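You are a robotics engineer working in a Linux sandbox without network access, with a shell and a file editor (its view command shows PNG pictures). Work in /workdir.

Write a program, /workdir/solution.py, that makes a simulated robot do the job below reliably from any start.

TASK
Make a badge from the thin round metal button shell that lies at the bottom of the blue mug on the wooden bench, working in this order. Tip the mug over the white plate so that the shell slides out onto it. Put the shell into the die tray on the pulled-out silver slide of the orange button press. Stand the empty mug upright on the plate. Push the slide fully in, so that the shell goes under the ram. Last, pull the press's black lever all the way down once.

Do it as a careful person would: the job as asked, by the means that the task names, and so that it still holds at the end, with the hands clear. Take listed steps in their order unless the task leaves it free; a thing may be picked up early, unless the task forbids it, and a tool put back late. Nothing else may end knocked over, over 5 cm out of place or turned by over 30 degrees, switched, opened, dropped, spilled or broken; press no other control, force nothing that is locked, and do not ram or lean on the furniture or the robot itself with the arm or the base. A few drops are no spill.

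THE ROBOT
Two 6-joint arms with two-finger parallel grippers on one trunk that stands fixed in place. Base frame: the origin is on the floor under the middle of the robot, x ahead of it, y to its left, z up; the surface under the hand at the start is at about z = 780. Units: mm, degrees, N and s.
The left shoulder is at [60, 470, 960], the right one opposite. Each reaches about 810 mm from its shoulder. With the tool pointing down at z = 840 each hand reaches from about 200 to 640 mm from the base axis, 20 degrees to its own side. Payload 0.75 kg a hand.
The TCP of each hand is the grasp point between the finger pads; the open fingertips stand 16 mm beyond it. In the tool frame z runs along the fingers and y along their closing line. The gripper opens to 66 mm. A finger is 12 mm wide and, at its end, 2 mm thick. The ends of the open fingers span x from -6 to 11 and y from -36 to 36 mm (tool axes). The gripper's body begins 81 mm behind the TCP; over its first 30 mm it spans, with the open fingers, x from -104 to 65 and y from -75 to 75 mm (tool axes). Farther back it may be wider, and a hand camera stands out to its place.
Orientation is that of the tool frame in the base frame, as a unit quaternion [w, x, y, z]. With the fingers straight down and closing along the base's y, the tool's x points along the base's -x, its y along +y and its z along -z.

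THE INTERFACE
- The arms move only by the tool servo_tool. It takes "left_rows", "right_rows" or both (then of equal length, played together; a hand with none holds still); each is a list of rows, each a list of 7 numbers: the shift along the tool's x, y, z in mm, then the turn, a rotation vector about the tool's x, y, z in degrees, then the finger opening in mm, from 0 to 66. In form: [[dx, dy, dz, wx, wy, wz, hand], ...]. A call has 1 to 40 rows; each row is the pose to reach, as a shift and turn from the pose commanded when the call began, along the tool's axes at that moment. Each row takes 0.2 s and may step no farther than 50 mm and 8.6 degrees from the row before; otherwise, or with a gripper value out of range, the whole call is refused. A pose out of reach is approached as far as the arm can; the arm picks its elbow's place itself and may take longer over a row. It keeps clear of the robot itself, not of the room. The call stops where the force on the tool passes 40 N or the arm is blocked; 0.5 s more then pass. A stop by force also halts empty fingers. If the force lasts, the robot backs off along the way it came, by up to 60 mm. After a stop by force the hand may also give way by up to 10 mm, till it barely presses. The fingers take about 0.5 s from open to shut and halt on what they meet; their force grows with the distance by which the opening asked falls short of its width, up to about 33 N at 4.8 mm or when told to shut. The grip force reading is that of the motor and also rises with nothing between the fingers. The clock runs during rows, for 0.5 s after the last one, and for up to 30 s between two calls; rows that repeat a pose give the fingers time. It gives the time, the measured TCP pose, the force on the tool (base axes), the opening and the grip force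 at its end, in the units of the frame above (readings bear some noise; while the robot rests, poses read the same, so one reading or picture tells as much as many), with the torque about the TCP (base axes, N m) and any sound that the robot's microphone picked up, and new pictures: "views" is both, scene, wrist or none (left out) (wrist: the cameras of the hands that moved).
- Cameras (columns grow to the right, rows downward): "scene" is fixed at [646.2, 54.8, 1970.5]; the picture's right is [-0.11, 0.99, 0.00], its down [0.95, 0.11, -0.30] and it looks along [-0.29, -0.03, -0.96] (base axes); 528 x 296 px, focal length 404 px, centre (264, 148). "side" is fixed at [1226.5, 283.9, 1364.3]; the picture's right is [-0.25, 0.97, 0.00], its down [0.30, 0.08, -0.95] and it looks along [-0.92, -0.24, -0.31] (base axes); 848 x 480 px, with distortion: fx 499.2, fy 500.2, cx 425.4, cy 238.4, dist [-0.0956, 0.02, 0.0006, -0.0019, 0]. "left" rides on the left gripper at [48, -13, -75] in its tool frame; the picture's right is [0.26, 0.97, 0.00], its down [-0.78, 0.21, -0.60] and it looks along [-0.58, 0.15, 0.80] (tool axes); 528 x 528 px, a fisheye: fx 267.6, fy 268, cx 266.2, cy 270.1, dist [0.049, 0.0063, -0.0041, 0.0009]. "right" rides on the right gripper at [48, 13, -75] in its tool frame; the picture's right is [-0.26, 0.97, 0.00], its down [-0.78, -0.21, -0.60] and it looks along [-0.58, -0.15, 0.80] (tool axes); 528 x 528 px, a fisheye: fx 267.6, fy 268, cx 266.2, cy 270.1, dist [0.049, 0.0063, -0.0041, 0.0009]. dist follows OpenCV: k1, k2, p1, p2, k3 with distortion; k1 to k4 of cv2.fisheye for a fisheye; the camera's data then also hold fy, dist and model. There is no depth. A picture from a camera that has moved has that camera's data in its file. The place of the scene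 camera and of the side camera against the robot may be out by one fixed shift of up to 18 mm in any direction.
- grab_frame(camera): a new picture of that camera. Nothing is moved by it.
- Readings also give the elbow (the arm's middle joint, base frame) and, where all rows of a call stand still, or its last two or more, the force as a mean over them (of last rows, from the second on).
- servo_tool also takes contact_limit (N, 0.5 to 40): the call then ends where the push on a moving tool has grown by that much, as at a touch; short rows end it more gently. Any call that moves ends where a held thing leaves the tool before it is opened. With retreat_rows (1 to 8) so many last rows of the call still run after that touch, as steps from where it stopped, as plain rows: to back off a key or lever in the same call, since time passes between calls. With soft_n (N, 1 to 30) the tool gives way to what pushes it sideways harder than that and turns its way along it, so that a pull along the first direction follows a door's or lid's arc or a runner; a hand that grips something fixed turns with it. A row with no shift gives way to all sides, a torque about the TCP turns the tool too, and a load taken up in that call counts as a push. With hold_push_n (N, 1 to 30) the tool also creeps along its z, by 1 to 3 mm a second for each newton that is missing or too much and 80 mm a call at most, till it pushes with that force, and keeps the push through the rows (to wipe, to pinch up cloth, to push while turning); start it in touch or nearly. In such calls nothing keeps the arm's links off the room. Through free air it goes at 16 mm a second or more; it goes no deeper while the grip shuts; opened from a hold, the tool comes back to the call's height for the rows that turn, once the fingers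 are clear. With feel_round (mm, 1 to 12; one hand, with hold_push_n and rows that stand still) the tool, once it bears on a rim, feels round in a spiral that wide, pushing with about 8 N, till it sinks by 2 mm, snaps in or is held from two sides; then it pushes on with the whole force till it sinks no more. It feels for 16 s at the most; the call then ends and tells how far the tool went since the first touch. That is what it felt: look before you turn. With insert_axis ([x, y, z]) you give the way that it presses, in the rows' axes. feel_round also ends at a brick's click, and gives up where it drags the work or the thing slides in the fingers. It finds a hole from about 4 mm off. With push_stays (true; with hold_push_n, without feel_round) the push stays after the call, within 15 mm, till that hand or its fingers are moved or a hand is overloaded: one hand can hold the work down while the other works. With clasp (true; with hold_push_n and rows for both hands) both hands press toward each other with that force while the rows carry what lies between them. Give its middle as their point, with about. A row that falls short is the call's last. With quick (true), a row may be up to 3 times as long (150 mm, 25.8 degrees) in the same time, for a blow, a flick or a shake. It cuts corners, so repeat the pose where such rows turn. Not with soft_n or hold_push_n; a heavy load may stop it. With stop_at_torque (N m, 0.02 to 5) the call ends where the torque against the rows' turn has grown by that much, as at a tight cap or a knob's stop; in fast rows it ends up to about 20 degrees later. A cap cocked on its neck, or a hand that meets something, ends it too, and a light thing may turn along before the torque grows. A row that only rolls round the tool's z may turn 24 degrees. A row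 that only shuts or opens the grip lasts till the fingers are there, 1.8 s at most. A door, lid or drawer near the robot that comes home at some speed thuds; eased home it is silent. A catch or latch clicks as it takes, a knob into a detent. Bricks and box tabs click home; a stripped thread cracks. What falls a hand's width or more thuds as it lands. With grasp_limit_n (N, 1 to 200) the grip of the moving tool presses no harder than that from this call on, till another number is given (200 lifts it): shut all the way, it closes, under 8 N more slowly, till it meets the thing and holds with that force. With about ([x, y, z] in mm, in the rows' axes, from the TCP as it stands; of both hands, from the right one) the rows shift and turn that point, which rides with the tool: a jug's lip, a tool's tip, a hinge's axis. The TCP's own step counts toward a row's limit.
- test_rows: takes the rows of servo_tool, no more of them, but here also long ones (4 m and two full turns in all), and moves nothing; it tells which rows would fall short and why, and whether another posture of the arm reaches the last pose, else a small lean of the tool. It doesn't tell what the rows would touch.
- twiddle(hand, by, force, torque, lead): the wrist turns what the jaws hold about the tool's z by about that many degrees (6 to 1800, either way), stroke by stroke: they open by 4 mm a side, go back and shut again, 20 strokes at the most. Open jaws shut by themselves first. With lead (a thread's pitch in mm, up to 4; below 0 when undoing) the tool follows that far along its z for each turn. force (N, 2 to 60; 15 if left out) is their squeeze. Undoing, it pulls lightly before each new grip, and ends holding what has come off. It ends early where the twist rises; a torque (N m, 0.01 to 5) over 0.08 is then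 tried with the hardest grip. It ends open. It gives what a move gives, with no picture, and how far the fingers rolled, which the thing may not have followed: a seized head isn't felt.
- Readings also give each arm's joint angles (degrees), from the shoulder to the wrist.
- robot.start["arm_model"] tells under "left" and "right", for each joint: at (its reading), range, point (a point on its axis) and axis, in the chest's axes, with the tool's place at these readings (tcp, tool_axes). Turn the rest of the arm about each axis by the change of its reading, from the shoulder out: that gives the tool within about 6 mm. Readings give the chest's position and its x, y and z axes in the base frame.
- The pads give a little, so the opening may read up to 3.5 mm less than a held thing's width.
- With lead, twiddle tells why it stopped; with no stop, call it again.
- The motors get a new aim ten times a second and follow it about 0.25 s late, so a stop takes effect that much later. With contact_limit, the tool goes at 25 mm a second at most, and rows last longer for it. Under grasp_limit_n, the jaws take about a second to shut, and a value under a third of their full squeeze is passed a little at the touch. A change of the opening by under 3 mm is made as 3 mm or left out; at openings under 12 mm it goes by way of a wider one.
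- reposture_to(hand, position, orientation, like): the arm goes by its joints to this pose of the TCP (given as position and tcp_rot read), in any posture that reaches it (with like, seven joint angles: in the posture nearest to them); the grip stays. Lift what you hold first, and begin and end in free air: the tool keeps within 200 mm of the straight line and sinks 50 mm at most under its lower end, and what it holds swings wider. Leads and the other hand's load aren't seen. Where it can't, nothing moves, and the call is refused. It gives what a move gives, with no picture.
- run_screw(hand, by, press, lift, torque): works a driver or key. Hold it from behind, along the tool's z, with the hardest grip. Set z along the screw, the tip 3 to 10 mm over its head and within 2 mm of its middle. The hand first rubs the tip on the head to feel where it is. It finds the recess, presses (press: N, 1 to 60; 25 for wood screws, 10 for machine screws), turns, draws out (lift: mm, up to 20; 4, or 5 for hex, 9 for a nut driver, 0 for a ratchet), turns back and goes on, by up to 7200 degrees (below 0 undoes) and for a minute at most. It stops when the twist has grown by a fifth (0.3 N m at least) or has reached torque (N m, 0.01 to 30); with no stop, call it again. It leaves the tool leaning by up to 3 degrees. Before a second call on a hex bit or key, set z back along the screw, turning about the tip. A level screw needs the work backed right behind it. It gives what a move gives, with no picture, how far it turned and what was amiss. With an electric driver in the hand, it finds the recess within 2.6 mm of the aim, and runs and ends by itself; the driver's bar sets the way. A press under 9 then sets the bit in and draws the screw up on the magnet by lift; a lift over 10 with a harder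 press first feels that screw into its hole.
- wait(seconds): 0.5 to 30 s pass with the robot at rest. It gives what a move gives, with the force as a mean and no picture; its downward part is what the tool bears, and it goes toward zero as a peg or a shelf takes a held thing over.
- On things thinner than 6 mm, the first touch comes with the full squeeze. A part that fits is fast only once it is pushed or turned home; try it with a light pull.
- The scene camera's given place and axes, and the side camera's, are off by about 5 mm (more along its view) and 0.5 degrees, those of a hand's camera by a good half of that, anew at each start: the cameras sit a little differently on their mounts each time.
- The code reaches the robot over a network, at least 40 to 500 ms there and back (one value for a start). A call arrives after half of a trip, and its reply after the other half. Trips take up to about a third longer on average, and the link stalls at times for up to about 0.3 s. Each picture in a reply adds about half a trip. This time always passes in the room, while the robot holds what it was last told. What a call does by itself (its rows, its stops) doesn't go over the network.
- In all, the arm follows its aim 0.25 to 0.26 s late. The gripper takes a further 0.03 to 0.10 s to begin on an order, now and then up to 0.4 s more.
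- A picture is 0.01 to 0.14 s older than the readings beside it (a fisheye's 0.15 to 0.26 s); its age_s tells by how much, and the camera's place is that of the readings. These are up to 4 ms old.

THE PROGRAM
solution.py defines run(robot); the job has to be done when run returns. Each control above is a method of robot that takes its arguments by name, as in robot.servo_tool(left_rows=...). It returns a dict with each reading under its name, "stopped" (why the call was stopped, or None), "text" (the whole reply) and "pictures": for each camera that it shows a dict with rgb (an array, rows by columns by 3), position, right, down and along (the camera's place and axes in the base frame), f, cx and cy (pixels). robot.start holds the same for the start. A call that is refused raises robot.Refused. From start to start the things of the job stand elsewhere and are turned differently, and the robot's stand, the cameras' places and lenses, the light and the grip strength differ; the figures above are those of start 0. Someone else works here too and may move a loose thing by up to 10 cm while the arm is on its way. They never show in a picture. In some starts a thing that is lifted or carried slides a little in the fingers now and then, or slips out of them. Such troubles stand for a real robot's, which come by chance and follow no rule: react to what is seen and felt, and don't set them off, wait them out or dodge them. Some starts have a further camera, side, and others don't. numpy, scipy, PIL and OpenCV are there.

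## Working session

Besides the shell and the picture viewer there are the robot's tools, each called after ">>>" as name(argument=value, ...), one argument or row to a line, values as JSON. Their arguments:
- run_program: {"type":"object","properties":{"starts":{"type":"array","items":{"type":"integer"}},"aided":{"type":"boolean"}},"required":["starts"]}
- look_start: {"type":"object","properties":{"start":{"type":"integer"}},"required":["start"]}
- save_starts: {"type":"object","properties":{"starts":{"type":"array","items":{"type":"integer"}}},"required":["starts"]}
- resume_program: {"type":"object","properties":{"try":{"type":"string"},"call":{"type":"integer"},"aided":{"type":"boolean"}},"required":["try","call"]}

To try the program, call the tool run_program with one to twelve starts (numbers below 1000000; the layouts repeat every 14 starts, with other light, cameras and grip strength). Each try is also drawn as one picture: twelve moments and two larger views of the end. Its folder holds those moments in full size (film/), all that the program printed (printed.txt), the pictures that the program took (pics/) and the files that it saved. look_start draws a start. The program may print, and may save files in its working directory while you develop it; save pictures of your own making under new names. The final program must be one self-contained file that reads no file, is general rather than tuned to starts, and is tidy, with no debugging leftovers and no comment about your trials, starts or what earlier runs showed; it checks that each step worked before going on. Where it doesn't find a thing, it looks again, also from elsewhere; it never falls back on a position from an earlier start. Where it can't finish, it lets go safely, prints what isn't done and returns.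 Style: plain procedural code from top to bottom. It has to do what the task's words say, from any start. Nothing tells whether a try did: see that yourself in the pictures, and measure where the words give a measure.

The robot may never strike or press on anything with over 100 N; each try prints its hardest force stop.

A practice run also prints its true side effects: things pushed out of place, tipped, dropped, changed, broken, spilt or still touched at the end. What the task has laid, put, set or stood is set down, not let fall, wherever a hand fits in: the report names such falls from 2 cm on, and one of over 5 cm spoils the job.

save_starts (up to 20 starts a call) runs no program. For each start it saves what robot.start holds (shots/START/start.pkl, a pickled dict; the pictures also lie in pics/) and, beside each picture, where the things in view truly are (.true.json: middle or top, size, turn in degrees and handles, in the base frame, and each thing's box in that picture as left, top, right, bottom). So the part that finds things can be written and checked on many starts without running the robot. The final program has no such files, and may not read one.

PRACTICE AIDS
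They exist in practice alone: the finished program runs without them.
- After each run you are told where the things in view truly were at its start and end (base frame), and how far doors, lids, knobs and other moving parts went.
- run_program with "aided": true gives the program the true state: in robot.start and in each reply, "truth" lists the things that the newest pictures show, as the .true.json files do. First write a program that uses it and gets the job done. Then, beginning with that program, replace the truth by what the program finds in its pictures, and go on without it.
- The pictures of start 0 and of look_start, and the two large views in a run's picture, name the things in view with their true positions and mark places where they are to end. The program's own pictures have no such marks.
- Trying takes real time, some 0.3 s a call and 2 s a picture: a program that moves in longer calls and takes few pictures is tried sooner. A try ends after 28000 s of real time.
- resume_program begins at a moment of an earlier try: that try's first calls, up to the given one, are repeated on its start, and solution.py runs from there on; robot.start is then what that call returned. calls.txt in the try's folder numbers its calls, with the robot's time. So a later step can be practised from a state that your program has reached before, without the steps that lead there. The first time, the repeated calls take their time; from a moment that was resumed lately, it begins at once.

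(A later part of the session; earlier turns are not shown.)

```bash
cd /workdir; cat src/a_geo.py src/b_vis.py src/c_shapes.py src/d_fit.py src/e_eye.py
```

```text
"""Make a badge: tip the shell out of the mug onto the plate, put it into the press's die tray,
stand the mug on the plate, push the slide in and pull the lever.

A pose is a pair (position in mm, rotation matrix). The arms' readings are some degrees off, so
every thing is measured with the camera of the hand that works on it, shortly before it is touched.
"""
import cv2
import numpy as np
from scipy.interpolate import CubicSpline
from scipy.ndimage import map_coordinates
from scipy.optimize import least_squares
from scipy.spatial.transform import Rotation

BENCH = 780.0
UP = np.array([0.0, 0.0, 1.0])


# ---------------------------------------------------------------- poses

def turn(vector):
    return Rotation.from_rotvec(np.radians(vector)).as_matrix()


def turn_vector(R):
    return np.degrees(Rotation.from_matrix(R).as_rotvec())


def unit(v):
    return v / (np.linalg.norm(v, axis=-1, keepdims=True) + 1e-12)


def heading(v):
    return np.degrees(np.arctan2(v[1], v[0]))


def angle(a, b):
    return np.degrees(np.arccos(np.clip(unit(a) @ unit(b), -1, 1)))


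def aim(azimuth, tilt, roll=0.0):
    """Tool axes with the fingers tilted from straight down toward an azimuth."""
    return turn([0, 0, azimuth]) @ turn([0, 180 - tilt, 0]) @ turn([0, 0, roll])


def compose(a, b):
    return a[0] + a[1] @ b[0], a[1] @ b[1]


def invert(a):
    return -a[1].T @ a[0], a[1].T


def shifted(pose, shift):
    return pose[0] + shift, pose[1]


def backed(pose, distance):
    return pose[0] - distance * pose[1][:, 2], pose[1]


def apart(a, b):
    """How far two poses differ, in mm, with a degree counted as 1.5 mm."""
    return np.linalg.norm(a[0] - b[0]) + 1.5 * np.linalg.norm(turn_vector(a[1] @ b[1].T))


def levelled(pose):
    """A pose with its z as it is and its x turned toward the base's x."""
    return pose[0], Rotation.align_vectors([pose[1][:, 2]], [UP])[0].as_matrix()


def on_bench(p, height=0.0, yaw=0.0):
    return np.array([p[0], p[1], BENCH + height]), turn([0, 0, yaw])


def tool_pose(reply, hand):
    return np.array(reply[hand + '_position'], float), Rotation.from_quat(np.roll(reply[hand + '_tcp_rot'], -1)).as_matrix()


# ---------------------------------------------------------------- cameras

def camera_pose(pic):
    U, _, Vt = np.linalg.svd(np.column_stack([pic['right'], pic['down'], pic['along']]))
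    return np.array(pic['position'], float), U @ Vt


def to_pixels(pic, Q):
    """Pixels of points that are given in the camera's axes."""
    k = pic.get('dist')
    if pic.get('model') == 'fisheye':
        r = np.hypot(Q[..., 0], Q[..., 1]) + 1e-9
        t = np.arctan2(r, Q[..., 2])
        s = t * (1 + k[0] * t**2 + k[1] * t**4 + k[2] * t**6 + k[3] * t**8) / r
        x, y = Q[..., 0] * s, Q[..., 1] * s
        x = np.where(t < 1.5, x, 9)
    else:
        depth = np.maximum(Q[..., 2], 1)
        x, y = Q[..., 0] / depth, Q[..., 1] / depth
        if k is not None:
            r2 = x * x + y * y
            s = 1 + k[0] * r2 + k[1] * r2**2 + k[4] * r2**3
            x, y = x * s + 2 * k[2] * x * y + k[3] * (r2 + 2 * x * x), y * s + k[2] * (r2 + 2 * y * y) + 2 * k[3] * x * y
    return np.stack([pic['f'] * x + pic['cx'], pic.get('fy', pic['f']) * y + pic['cy']], axis=-1)


BLUE, NAVY, ORANGE, RED, DARK, PALE = range(6)


def make_view(pic):
    """A picture with its camera's pose, its colour planes and a mask of where things can show."""
    r, g, b = cv2.GaussianBlur(pic['rgb'].astype(np.float32), (0, 0), 0.8).transpose(2, 0, 1) + 12
    blue = (b - r) / (b + r)
    planes = np.array([blue, (np.sqrt(b) - 1.5 * np.sqrt(r)) / 12, -blue, 1.5 * (r - g) / (r + g), -np.sqrt(r) / 12, np.sqrt(b) / 12])
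    free = np.zeros(r.shape, np.uint8)
    free[3:-3, 3:-3] = 1
    if pic.get('model') == 'fisheye':
        rows, columns = np.indices(r.shape)
        free[np.hypot(columns - pic['cx'], rows - pic['cy']) > 1.12 * pic['f']] = 0
    return dict(pic, eye=camera_pose(pic), planes=planes, free=free)


def sample(view, plane, uv):
    return map_coordinates(view['planes'], [np.broadcast_to(plane, uv.shape[:-1]), uv[..., 1], uv[..., 0]], order=1, mode='nearest')


def in_sight(view, uv):
    rows, columns = view['free'].shape
    return view['free'][np.clip(uv[..., 1], 0, rows - 1).astype(int), np.clip(uv[..., 0], 0, columns - 1).astype(int)] > 0


# ---------------------------------------------------------------- outlines
# An outline is (points, tangents, planes): at each point its colour plane falls toward the outside.

def stroke(points, plane, spacing):
    """The outline along a chain of points."""
    points = np.asarray(points, float)
    run = np.r_[0, np.cumsum(np.linalg.norm(np.diff(points, axis=0), axis=1))]
    at = np.linspace(0, run[-1], 2 * max(1, round(run[-1] / spacing)) + 1)[1::2]
    i = np.searchsorted(run, at) - 1
    T = unit(points[i + 1] - points[i])
    return points[i] + T * (at - run[i])[:, None], T, np.full(len(at), plane)


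def join(outlines):
    return tuple(np.concatenate(column) for column in zip(*outlines))


def ring(radius, z, start=0.0, end=2 * np.pi, n=49):
    a = np.linspace(start, end, n)
    return np.column_stack([radius * np.cos(a), radius * np.sin(a), np.full(n, float(z))])


def block(x0, x1, half_width, z0, z1):
    return np.array([[x, y, z] for x in (x0, x1) for y in (-half_width, half_width) for z in (z0, z1)], float)


def rod(a, b, radius):
    along = unit(np.subtract(b, a))
    across = ring(radius, 0, n=25)[:, :2] @ [np.cross(along, UP), UP]
    return np.vstack([a + across, b + across])


def silhouettes(parts, eye):
    """The outline of convex parts (corners, plane, spacing), each of which hides those after it."""
    outlines, covers = [], []
    for corners, plane, spacing in parts:
        z = unit(corners.mean(0) - eye)
        x = unit(np.cross(z, [0.3, 0.5, 0.1]))
        axes = np.column_stack([x, np.cross(z, x), z])
        Q = (corners - eye) @ axes
        order = cv2.convexHull((1000 * Q[:, :2] / np.maximum(Q[:, 2:], 1)).astype(np.float32), returnPoints=False)[:, 0]
        loop = corners[np.r_[order, order[0]]]
        if spacing:
            P, T, K = stroke(loop, plane, spacing)
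            clear = np.ones(len(P), bool)
            for normals in covers:
                clear &= ((P - eye) @ normals.T).min(1) < -1.5
            outlines.append((P[clear], T[clear], K[clear]))
        covers.append(unit(np.cross(loop[:-1] - eye, loop[1:] - eye)))
    return join(outlines)


# ---------------------------------------------------------------- the things' shapes, as seen from an eye
# Mug: origin under its foot, x toward the handle. Plate: origin under its middle. Shell: origin in its middle.
# Press: origin on the floor of the pulled-out die tray, x the way the slide goes in.

MUG_RADIUS, MUG_FOOT, MUG_HEIGHT = 39.0, 35.4, 95.0
MUG_HANDLE = CubicSpline(range(8), [[41.3, 0, 16.3], [55.2, 0, 23.5], [65.2, 0, 36.1], [71.2, 0, 49.1],
                                    [71.7, 0, 60.8], [66.9, 0, 71.9], [57.3, 0, 79.9], [46.8, 0, 79.7]])
PLATE_RADIUS, PLATE_HEIGHT, PLATE_FLOOR = 134.0, 24.0, 6.0
SHELL_RADIUS, SHELL_HEIGHT = 28.0, 7.0
TRAY_HEIGHT, SLIDE_TRAVEL = 27.0, 100.0
SLIDE_BAR = np.array([-63.0, 0.0, 4.0])
LEVER_BAR, LEVER_PIVOT = np.array([48.0, 0.0, 298.0]), np.array([170.0, 0.0, 153.0])


def mug_shape(eye):
    middle = np.arctan2(eye[1], eye[0])
    half = np.arccos(min(0.95, MUG_RADIUS / np.hypot(eye[0], eye[1])))
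    low, high = ring(37.7, 8, middle - half, middle + half, 2), ring(39.1, 92, middle - half, middle + half, 2)
    outlines = [stroke(ring(MUG_FOOT, 1, middle + 0.85 * half, middle - 0.85 * half), BLUE, 4), stroke([low[0], high[0]], NAVY, 5),
                stroke(ring(38.7, 94.3, middle - half, middle + half), NAVY, 5), stroke([high[1], low[1]], NAVY, 5)]
    if eye[2] > MUG_HEIGHT + 20:
        outlines.append(stroke(ring(MUG_RADIUS, 94, middle - half, middle + half - 2 * np.pi), BLUE, 5))
    u = np.linspace(0.5, 6.7, 22)
    P, T = MUG_HANDLE(u), unit(MUG_HANDLE(u, 1))
    outward, across = np.cross([0, 1.0, 0], T), unit(np.cross(T, P - eye))
    a, b = 3.9 * (across * outward).sum(1), 6.9 * across[:, 1]
    side = (3.9 * a[:, None] * outward + np.outer(6.9 * b, [0, 1, 0])) / np.hypot(a, b)[:, None]
    P, T = np.vstack([P + side, P - side]), np.vstack([T, -T])
    ray = P[:, None] + unit(P - eye)[:, None] * np.linspace(-150, 150, 61)[:, None]
    clear = ~((np.hypot(ray[..., 0], ray[..., 1]) < MUG_RADIUS + 2) & (np.abs(ray[..., 2] - MUG_HEIGHT / 2) < MUG_HEIGHT / 2 + 2)).any(1)
    return join(outlines + [(P[clear], T[clear], np.full(clear.sum(), NAVY))])


def filled_mug_shape(eye):
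    """From high above, the shell shows red behind the near half of the rim."""
    middle = np.arctan2(eye[1], eye[0])
    return join([mug_shape(eye), stroke(ring(MUG_RADIUS - 6, MUG_HEIGHT, middle + 1.5, middle - 1.5), RED, 2)])


def plate_shape(eye):
    return stroke(ring(PLATE_RADIUS, PLATE_HEIGHT, 2 * np.pi, 0, 97), PALE, 8)


def shell_shape(eye):
    return silhouettes([(np.vstack([ring(SHELL_RADIUS - 0.3, z * SHELL_HEIGHT / 2) for z in (-1, 1)]), RED, 2.5)], eye)


def press_shape(eye, pushed=0.0):
    slid = np.array([pushed, 0, 0])
    loop = np.array([[-38, -29.7, 4], [-57, -29.7, 4], [-61.3, -28, 4], [-63, -23.7, 4]]) + slid
    loop = np.vstack([loop, loop[::-1] * [1, -1, 1]])
    outlines = [silhouettes([
        (rod(LEVER_BAR - [0, 44, 0], LEVER_BAR + [0, 44, 0], 9.5), DARK, 5),
        (block(74.6, 74.6, 24.1, 97, 140.5), ORANGE, 4),
        (block(74.6, 193, 24.1, 97, 140.5), ORANGE, 0),
        (np.vstack([ring(26, 38), ring(26, 62)]) + [100, 0, 0], PALE, 0),
        (block(-37, 37, 37, 9.5, 9.5) + slid, PALE, 3),
        (block(160, 193, 24.1, -9.5, 97), ORANGE, 0),
        *[(rod(a, b, 4.5), DARK, 0) for a, b in zip(loop, loop[1:])],
        (block(-50.5, 193, 65.4, -22.5, -9.5), ORANGE, 8)], eye)]
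    for a, b in (loop[:2], loop[3:5], loop[6:]):
        side = 4.5 * unit(np.cross(b - a, a - eye))
        for chain in ([a + side, b + side], [b - side, a - side]):
            inner = np.linalg.norm(chain[0] + chain[1] - 2 * loop.mean(0)) < np.linalg.norm(a + b - 2 * loop.mean(0))
            outlines.append(stroke(chain, BLUE if inner else DARK, 3))
    return join(outlines)


def loaded_press_shape(eye):
    return press_shape(eye, SLIDE_TRAVEL)


# ---------------------------------------------------------------- fitting outlines to pictures

def outline_pixels(view, Q, T):
    """Pixels and outward normals of an outline that is given in the camera's axes."""
    uv = to_pixels(view, Q)
    t = unit(to_pixels(view, Q + 0.2 * T) - uv)
    return uv, np.stack([t[..., 1], -t[..., 0]], axis=-1)


def find_edges(view, planes, uv, normals, reach):
    """Offset and size of the steepest fall along each normal."""
    s = np.arange(-reach - 1, reach + 1.01, 0.5)
    values = sample(view, planes[:, None], uv[:, None] + normals[:, None] * s[:, None])
    fall, s = values[:, :-4] - values[:, 4:], s[2:-2]
    k = np.clip(np.argmax(fall * np.exp(-0.5 * (s / reach)**2), axis=1), 1, len(s) - 2)
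    a, b, c = (fall[np.arange(len(uv)), k + i] for i in (-1, 0, 1))
    return s[k] + 0.25 * np.clip((a - c) / np.minimum(a - 2 * b + c, -1e-9), -2, 2), b


def fit(view, shape, guess, spread, reaches, pivot=None):
    """The pose near a guess at which a shape lies on the picture's edges, and the share of it that does.
    spread is the expected error: three shifts, and three turns about the pivot."""
    pivot = guess[0] if pivot is None else pivot
    to_camera = invert(view['eye'])
    x, spread = np.zeros(6), np.array(spread, float)

    def posed(y):
        E = turn(y[3:])
        return pivot + E @ (guess[0] - pivot + y[:3]), E @ guess[1]

    for reach in (*reaches, None):
        p, R = compose(to_camera, posed(x))
        P, T, K = shape(-R.T @ p)
        uv, normals = outline_pixels(view, P @ R.T + p, T @ R.T)
        offset, size = find_edges(view, K, uv, normals, reach or 3)
        seen = in_sight(view, uv)
        good = seen & (size > 0.05)
        if good.sum() < 10:
            return guess, 0.0
        if reach is None:
            return posed(x), (good & (np.abs(offset) < 1.5)).sum() / max(seen.sum(), 0.4 * len(uv))
        P, edges, normals = P[good], (uv + normals * offset[:, None])[good], normals[good]

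        def misfit(y):
            p, R = compose(to_camera, posed(y))
            d = ((to_pixels(view, P @ R.T + p) - edges) * normals).sum(1) / max(0.5, reach / 5)
            return np.r_[np.sign(d) * np.sqrt(np.log1p(d * d)), y / spread]

        x = least_squares(misfit, x, x_scale=spread, max_nfev=15).x


def contrast(view, shape, pose, shifts, width):
    """How well a shape stands out when it is moved from a pose by each of the shifts."""
    p, R = compose(invert(view['eye']), pose)
    P, T, K = shape(-R.T @ p)
    uv, normals = outline_pixels(view, P @ R.T + p + (shifts @ view['eye'][1])[:, None], T @ R.T)
    fall = sample(view, K, uv - width * normals) - sample(view, K, uv + width * normals)
    seen = in_sight(view, uv)
    return (np.clip(fall, -0.3, 0.3) * seen).sum(1) / np.maximum(seen.sum(1), 0.7 * len(P)) / 0.3


def level_grid(n):
    return np.array([[x, y, 0.0] for x in range(-n, n + 1) for y in range(-n, n + 1)])


def search(view, shape, guess, radius, slack, yaws):
    """The pose within a radius of a guess, at its height, where a shape stands out best; and how well.
    slack is how many mm its edges may be off."""
    scale = view['f'] / np.linalg.norm(guess[0] - view['eye'][0])
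    width = max(2.5, slack * scale)
    step = 0.8 * width / scale
    tile, found = step * level_grid(4), []
    for middle in 9 * step * level_grid(int(radius / step / 9 + 0.5)):
        if np.linalg.norm(middle) < radius + 6 * step:
            scores = contrast(view, shape, (guess[0] + middle, guess[1]), tile, width)
            found.append((scores.max(), guess[0] + middle + tile[scores.argmax()]))
    best, tile = (guess, -1.0), step / 2 * level_grid(3)
    for _, p in sorted(found, key=lambda entry: -entry[0])[:5]:
        for yaw in yaws:
            R = guess[1] @ turn([0, 0, yaw])
            scores = contrast(view, shape, (p, R), tile, width)
            if scores.max() > best[1]:
                best = (p + tile[scores.argmax()], R), scores.max()
    return best


def finger_shape(gap):
    outlines = []
    for side in (-1, 1):
        chains = ([[-17.55, 4.3, -29.4], [-1.35, 0, 15.6], [7.8, 0, 15.6]], [[7.8, 3, 15.6], [12.9, 13.7, -9.4]])
        outlines += [stroke(((np.array(chain) + [0, gap / 2, 0]) * [1, side, 1])[::side], DARK, 2.5) for chain in chains]
    return join(outlines)


def camera_mount(reply, hand):
    """The pose of a hand's camera on its tool, measured from the fingers in its picture."""
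    view, tool = make_view(reply['pictures'][hand]), tool_pose(reply, hand)
    fingers = finger_shape(reply[hand + '_finger_gap'])
    grid = np.arange(-15, 15.1, 1.5)
    shifts = np.array(np.meshgrid(grid, grid, grid)).reshape(3, -1).T
    best = shifts[contrast(view, lambda eye: fingers, tool, shifts, 3).argmax()]
    seen, match = fit(view, lambda eye: fingers, (tool[0] + best, tool[1]), [5, 5, 5, 0.25, 0.25, 0.25], (6, 3, 2), view['eye'][0])
    return compose(invert(seen if match > 0.5 else tool), view['eye'])


def hand_view(reply, hand, tool, mount):
    """A hand's picture from the measured mount, with the fingers and the gripper's body masked out."""
    view = make_view(reply['pictures'][hand])
    view.update(eye=compose(tool, mount), tool=tool)
    finger = np.array([[-36, 8, -80], [-1.35, 0, 15.6], [7.8, 0, 15.6], [7.8, 3, 15.6], [15, 18, -20], [27, 27, -32], [30, 50, -55], [0, 60, -80]])
    finger[:, 1] += reply[hand + '_finger_gap'] / 2
    body = np.array([[-50, -90, -57], [-50, 90, -57], [-50, 90, -130], [-50, -90, -130]])
    for corners in (finger, finger * [1, -1, 1], body):
        edge = np.linspace(corners, np.roll(corners, -1, 0), 8, axis=1).reshape(-1, 3)
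        uv = to_pixels(view, (edge - mount[0]) @ mount[1]).round().astype(np.int32)
        cv2.fillPoly(view['free'], [uv], 0)
        cv2.polylines(view['free'], [uv], True, 0, 7)
    return view
```

```bash
cd /workdir; cat src/f_arm.py src/g_find.py
```

```text
# ---------------------------------------------------------------- moving the arms
# Each joint stands off its motor's reading by an offset, which is learned from the hand's pictures.
# Each motor trails its command by a lead that depends on the way it turns, which is learned from
# the readings. An arm's 'q' and 'pose' have the offsets in them; its 'motors' and 'command' don't.

JOINTS = [0, 1, 3, 4, 5, 6]
FIRST_LEADS = np.array([[-0.2, -1.7, -0.55, -0.4, -0.35, -0.5], [0.2, 0.3, 0.55, 0.4, 0.35, 0.5]])
WORKING_POSTURE = np.array([0.0, 22, 98, 0, 60, 0])


class Unfinished(Exception):
    """A step can't be done."""


class Slipped(Unfinished):
    """A hand has lost what it held."""


def make_arm(robot, hand):
    start = robot.start
    model = {key: np.array(value, float) for key, value in start['arm_model'][hand].items()}
    arm = dict(robot=robot, hand=hand, model=model, limits=model['range'][JOINTS].T, leads=FIRST_LEADS,
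               chest=(np.array(start['chest position'], float), np.array(start['chest axes'], float).T),
               offsets=np.zeros(6), sightings=[], mount=camera_mount(start, hand), scene_shift=np.zeros(3),
               command=tool_pose(start, hand), grip=start[hand + '_finger_gap'], held=None)
    arm['limits'][:, 2] = 16, 172
    take_readings(arm, start)
    return arm


def forward(arm, q):
    """The tool's pose at joint angles q, and how it changes with them."""
    model, frame, lines = arm['model'], arm['chest'], []
    for j, reading in zip(JOINTS, q):
        point, axis = model['point'][j], unit(model['axis'][j])
        lines.append((frame[0] + frame[1] @ point, frame[1] @ axis))
        E = turn(axis * (reading - model['at'][j]))
        frame = compose(frame, (point - E @ point, E))
    p, R = compose(frame, (model['tcp'], Rotation.from_matrix(model['tool_axes'].T).as_matrix()))
    points, axes = np.array(lines).transpose(1, 0, 2)
    return (p, R), np.vstack([np.radians(np.cross(axes, p - points)).T, 3 * axes.T])


def inverse(arm, q, pose):
    """The joint angles near q for a pose, and by how many mm they miss it."""
    for _ in range(40):
        (p, R), J = forward(arm, q)
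        error = np.r_[pose[0] - p, 3 * turn_vector(pose[1] @ R.T)]
        if np.linalg.norm(error) < 0.02:
            break
        step = np.linalg.solve(J.T @ J + 0.003 * np.eye(6), J.T @ error)
        q = q + step * min(1, 12 / np.abs(step).max())
        q[:3] = np.clip(q, *arm['limits'])[:3]
    return q, np.linalg.norm(error)


def posture(arm, pose, bend=None):
    """The joint angles for a pose with the wrist bent down (1) or up (-1), and their strain:
    how far they fall short of the pose, or come too near a limit or a straight wrist."""
    q, short = inverse(arm, arm['q'], pose)
    if q[4] * (bend or arm['q'][4]) < 0:
        q, short = inverse(arm, q * [1, 1, 1, 1, -1, 1] + [0, 0, 0, 180, 0, 180], pose)
    q = (q + 180) % 360 - 180
    motors = q - arm['offsets']
    room = min((motors - arm['limits'][0]).min(), (arm['limits'][1] - motors).min(), abs(motors[4]) - 8)
    return q, short + max(0, 8 - room)


def take_readings(arm, reply):
    hand = arm['hand']
    arm['motors'] = inverse(arm, np.array(reply[hand + '_joint angles'], float)[JOINTS], tool_pose(reply, hand))[0]
    arm['q'] = arm['motors'] + arm['offsets']
    arm['pose'], arm['gap'] = forward(arm, arm['q'])[0], reply[hand + '_finger_gap']


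def calibrate(arm, thing, height):
    """Learn the offsets from a thing just seen, which stands level so high over the bench. Gives its pose anew.
    Sightings of a thing that has stayed in place have to agree with each other, too.
    In the working posture the offsets turn the tool by some degrees, but shift it by only some mm."""
    def placed(sighting, offsets):
        return compose(forward(arm, sighting[0] + offsets)[0], sighting[1])

    def misfit(offsets):
        parts = [(forward(arm, WORKING_POSTURE + offsets)[0][0] - forward(arm, WORKING_POSTURE)[0][0]) / 5, offsets / [3, 2, 2, 5, 3, 4]]
        for z, group in arm['sightings']:
            poses = [placed(sighting, offsets) for sighting in group]
            table = np.array([[*p / 2, *np.degrees(R[:2, 2]) / 1.5, *np.degrees(R[:2, 0]) / 2] for p, R in poses])
            due = table.mean(0)
            due[2:5] = z / 2, 0, 0
            parts.append((table - due).ravel())
        return np.concatenate(parts)

    if not arm['sightings'] or apart(thing, placed(arm['sightings'][-1][1][-1], arm['offsets'])) > 35:
        arm['sightings'].append((BENCH + height, []))
    latest = arm['motors'], compose(invert(arm['pose']), thing)
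    arm['sightings'][-1][1].append(latest)
    arm['offsets'] = least_squares(misfit, arm['offsets'], loss='soft_l1', f_scale=2).x
    arm['q'] = arm['motors'] + arm['offsets']
    arm['pose'] = forward(arm, arm['q'])[0]
    return placed(latest, arm['offsets'])


def between(a, b, step, swing=6.0):
    """Poses on the straight way from a to b."""
    w = turn_vector(a[1].T @ b[1])
    n = int(max(1, np.ceil(np.linalg.norm(b[0] - a[0]) / step), np.ceil(np.linalg.norm(w) / swing)))
    return [(a[0] + (b[0] - a[0]) * k / n, a[1] @ turn(w * k / n)) for k in range(1, n + 1)]


def resting_command(arm, reply, commands):
    """The pose that stays commanded after a call: its last, or after a stop the one as far as the tool got."""
    measured = tool_pose(reply, arm['hand'])
    if "on the row's line" in (reply['stopped'] or ''):
        way = unit(commands[-1][0] - arm['command'][0])
        nearest = min(commands, key=lambda pose: abs((measured[0] - pose[0]) @ way))
        return shifted(nearest, way * ((measured[0] - nearest[0]) @ way))
    return measured if reply['stopped'] else commands[-1]


def send(arm, commands, picture=False, **options):
    """Play commanded poses. Gives the last reply."""
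    commands = [pose for a, b in zip([arm['command']] + commands, commands) for pose in between(a, b, 45, 8)]
    while True:
        part, commands = commands[:40], commands[40:]
        steps = [compose(invert(arm['command']), pose) for pose in part]
        rows = [[*p.tolist(), *turn_vector(R).tolist(), float(arm['grip'])] for p, R in steps]
        reply = arm['robot'].servo_tool(**{arm['hand'] + '_rows': rows}, views='wrist' if picture else 'none', **options)
        arm['command'] = resting_command(arm, reply, part)
        take_readings(arm, reply)
        if arm['held'] and arm['gap'] < 4:
            arm['held'] = None
            raise Slipped(f"the {arm['hand']} hand lost its hold")
        if reply['stopped'] or not commands:
            return reply


def present_lead(arm):
    return inverse(arm, arm['motors'], arm['command'])[0] - arm['motors']


def follow(arm, poses, touching=False, **options):
    """Lead the tool through poses. Gives why it was stopped, if it was."""
    q, lead = arm['q'], present_lead(arm)
    way, commands = np.zeros(6), []
    for pose in poses:
        ahead = inverse(arm, q, pose)[0]
        way = np.where(np.abs(ahead - q) > 0.04, np.sign(ahead - q), way)
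        q, lead = ahead, np.where(way > 0, arm['leads'][1], np.where(way < 0, arm['leads'][0], lead))
        commands.append(forward(arm, np.clip(q - arm['offsets'] + lead, *arm['limits']))[0])
    stopped = send(arm, commands + commands[-1:], **options)['stopped']
    if not stopped and not touching:
        lead = np.clip(present_lead(arm), FIRST_LEADS[0] - 2.5, FIRST_LEADS[1] + 1.5)
        down, up = arm['leads']
        arm['leads'] = np.array([np.where(way < 0, lead, np.minimum(down, lead)), np.where(way > 0, lead, np.maximum(up, lead))])
    return stopped


def way_to(arm, pose, step):
    """Poses on the straight way to a pose, turned so that the joints go evenly."""
    p, q, goal = arm['pose'][0], arm['q'], posture(arm, pose)[0]
    n = int(max(1, np.ceil(np.linalg.norm(pose[0] - p) / step), np.ceil(np.abs(goal - q).max() / 7)))
    return [(p + (pose[0] - p) * k / n, forward(arm, q + (goal - q) * k / n)[0][1]) for k in range(1, n)] + [pose]


def move(arm, pose, step=30.0, within=12.0):
    """Go straight to a pose through free air, till the readings are within so many mm of it."""
    stops = 0
    for _ in range(4):
        if follow(arm, way_to(arm, pose, step)):
            set_grip(arm, arm['grip'])
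            stops += 1
        if stops > 1:
            raise Unfinished(f"something is in the {arm['hand']} arm's way")
        if apart(arm['pose'], pose) < within:
            return
        step = min(step, 15)
    if apart(arm['pose'], pose) > within + 20:
        raise Unfinished(f"the {arm['hand']} arm can't get to where it has to")


def travel(arm, pose, bend):
    """Go to a pose high over the bench, and bend the wrist to the given side on the way."""
    if arm['q'][4] * bend < 0:
        motors = posture(arm, pose, bend)[0] - arm['offsets']
        p, R = forward(arm, motors)[0]
        rotation, like = np.roll(Rotation.from_matrix(R).as_quat(), 1), np.insert(motors, 2, 0)
        reply = arm['robot'].reposture_to(hand=arm['hand'], position=p.tolist(), orientation=rotation.tolist(), like=like.tolist())
        arm['command'] = resting_command(arm, reply, [(p, R)])
        take_readings(arm, reply)
    else:
        move(arm, pose, 40)


def lower(arm, pose, depth):
    """Go down to a pose and on below it, by depth at the most, till something bears the hand."""
    for below in np.arange(4, depth + 1, 4):
        goal = shifted(pose, -below * UP)
        if follow(arm, between(arm['pose'], goal, 3), touching=True) or arm['pose'][0][2] - goal[0][2] > 5:
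            break


def relax(arm):
    """Command the pose that the tool is in, so that it presses on nothing."""
    send(arm, [forward(arm, arm['motors'] + arm['leads'].mean(0))[0]])


def set_grip(arm, opening, **options):
    arm['grip'] = opening
    send(arm, [arm['command']] * 2, **options)


def look(arm):
    reply = send(arm, [arm['command']], picture=True)
    return hand_view(reply, arm['hand'], arm['pose'], arm['mount'])


def strain(arm, poses, bend):
    return max(posture(arm, pose, bend)[1] for pose in poses)


# ---------------------------------------------------------------- finding things

BENCH_MIDDLE, ALL_ROUND = np.array([520.0, 0.0]), range(0, 360, 12)


def scene_view(arm):
    """A new picture of the scene camera, placed so that it agrees with this arm."""
    view = make_view(arm['robot'].grab_frame(camera='scene')['pictures']['scene'])
    return dict(view, eye=shifted(view['eye'], arm['scene_shift']))


def spot(scene, shape, guess, radius, slack, yaws=(0,)):
    """Where a thing most likely is in the scene camera's picture, and whether it stands out there."""
    pose, score = search(scene, shape, guess, radius, slack, yaws)
    return fit(scene, shape, pose, [8, 8, 0.5, 0.2, 0.2, 3], (3, 2))[0], score > 0.45


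def align_scene(arm, shape, pose):
    """Make the scene camera agree with an arm on where a thing is."""
    seen, sure = spot(scene_view(arm), shape, pose, 30, 4)
    if sure:
        arm['scene_shift'] = arm['scene_shift'] + pose[0] - seen[0]


def spot_mug(scene, shape):
    return spot(scene, shape, on_bench(BENCH_MIDDLE), 480, 5, ALL_ROUND)[0]


def locate(view, shape, guess, slack, radius=130, yaws=(0,), enough=0.6):
    """A thing's pose in a hand's picture: close to a guess, or else within a radius of it."""
    for reach, turns in ((12, (0,)), (radius, yaws)):
        found = search(view, shape, guess, reach, slack, turns)[0]
        starts = [shifted(pose, shift) for pose in (guess, found) for shift in np.vstack([np.zeros(3), 6 * np.eye(3), -6 * np.eye(3)])]
        pose = max((fit(view, shape, start, [10, 10, 10, 4, 4, 4], (14, 8, 4, 2)) for start in starts), key=lambda entry: entry[1])[0]
        pose, match = fit(view, shape, pose, [10, 10, 10, 4, 4, 4], (8, 4, 2))
        if match > enough:
            return pose
    return None


def hide(view, shape, pose):
    """Mask out what a held thing covers."""
    p, R = compose(invert(view['eye']), pose)
    blot = cv2.convexHull(to_pixels(view, shape(-R.T @ p)[0] @ R.T + p).round().astype(np.int32))
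    free = view['free'].copy()
    cv2.fillPoly(free, [blot], 0)
    cv2.polylines(free, [blot], True, 0, 9)
    return dict(view, free=free)


def bearing(arm, p):
    """The azimuth of a place from the arm's shoulder."""
    return heading(p - compose(arm['chest'], (arm['model']['point'][1], np.eye(3)))[0])


def watch_pose(arm, p, press):
    """A tool pose, clear of the press, from which a place shows in the free middle of the hand's picture."""
    azimuth = bearing(arm, p)
    for back in range(90, 300, 30):
        tcp = on_bench(p - turn([0, 0, azimuth]) @ [back, 0, 0], 190)[0]
        x, y, _ = press[1].T @ (tcp - press[0])
        for tilt in (20, 30, 40):
            if (x < -110 or y > 200) and strain(arm, [(tcp, aim(azimuth, tilt))], 1) < 1:
                return tcp, aim(azimuth, tilt)
    return None


def seek(arm, shape, guess, slack, press, yaws=(0,)):
    """Look for a thing from above: where it is expected, then from places all round."""
    arm['grip'] = 0 if arm['held'] else 66
    for shift in ([0, 0, 0], [-70, 100, 0], [70, 100, 0], [70, -100, 0], [-70, -100, 0]):
        pose = watch_pose(arm, guess[0] + shift, press)
        if pose:
            if arm['pose'][0][2] < BENCH + 120:
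                move(arm, (on_bench(backed(arm['pose'], 30)[0], 160)[0], arm['pose'][1]))
            travel(arm, pose, 1)
            view = look(arm)
            if arm['held']:
                view = hide(view, shell_shape, compose(view['tool'], arm['held']))
            found = locate(view, shape, shifted(guess, shift), slack, 160, yaws)
            if found:
                return found
    return None
```

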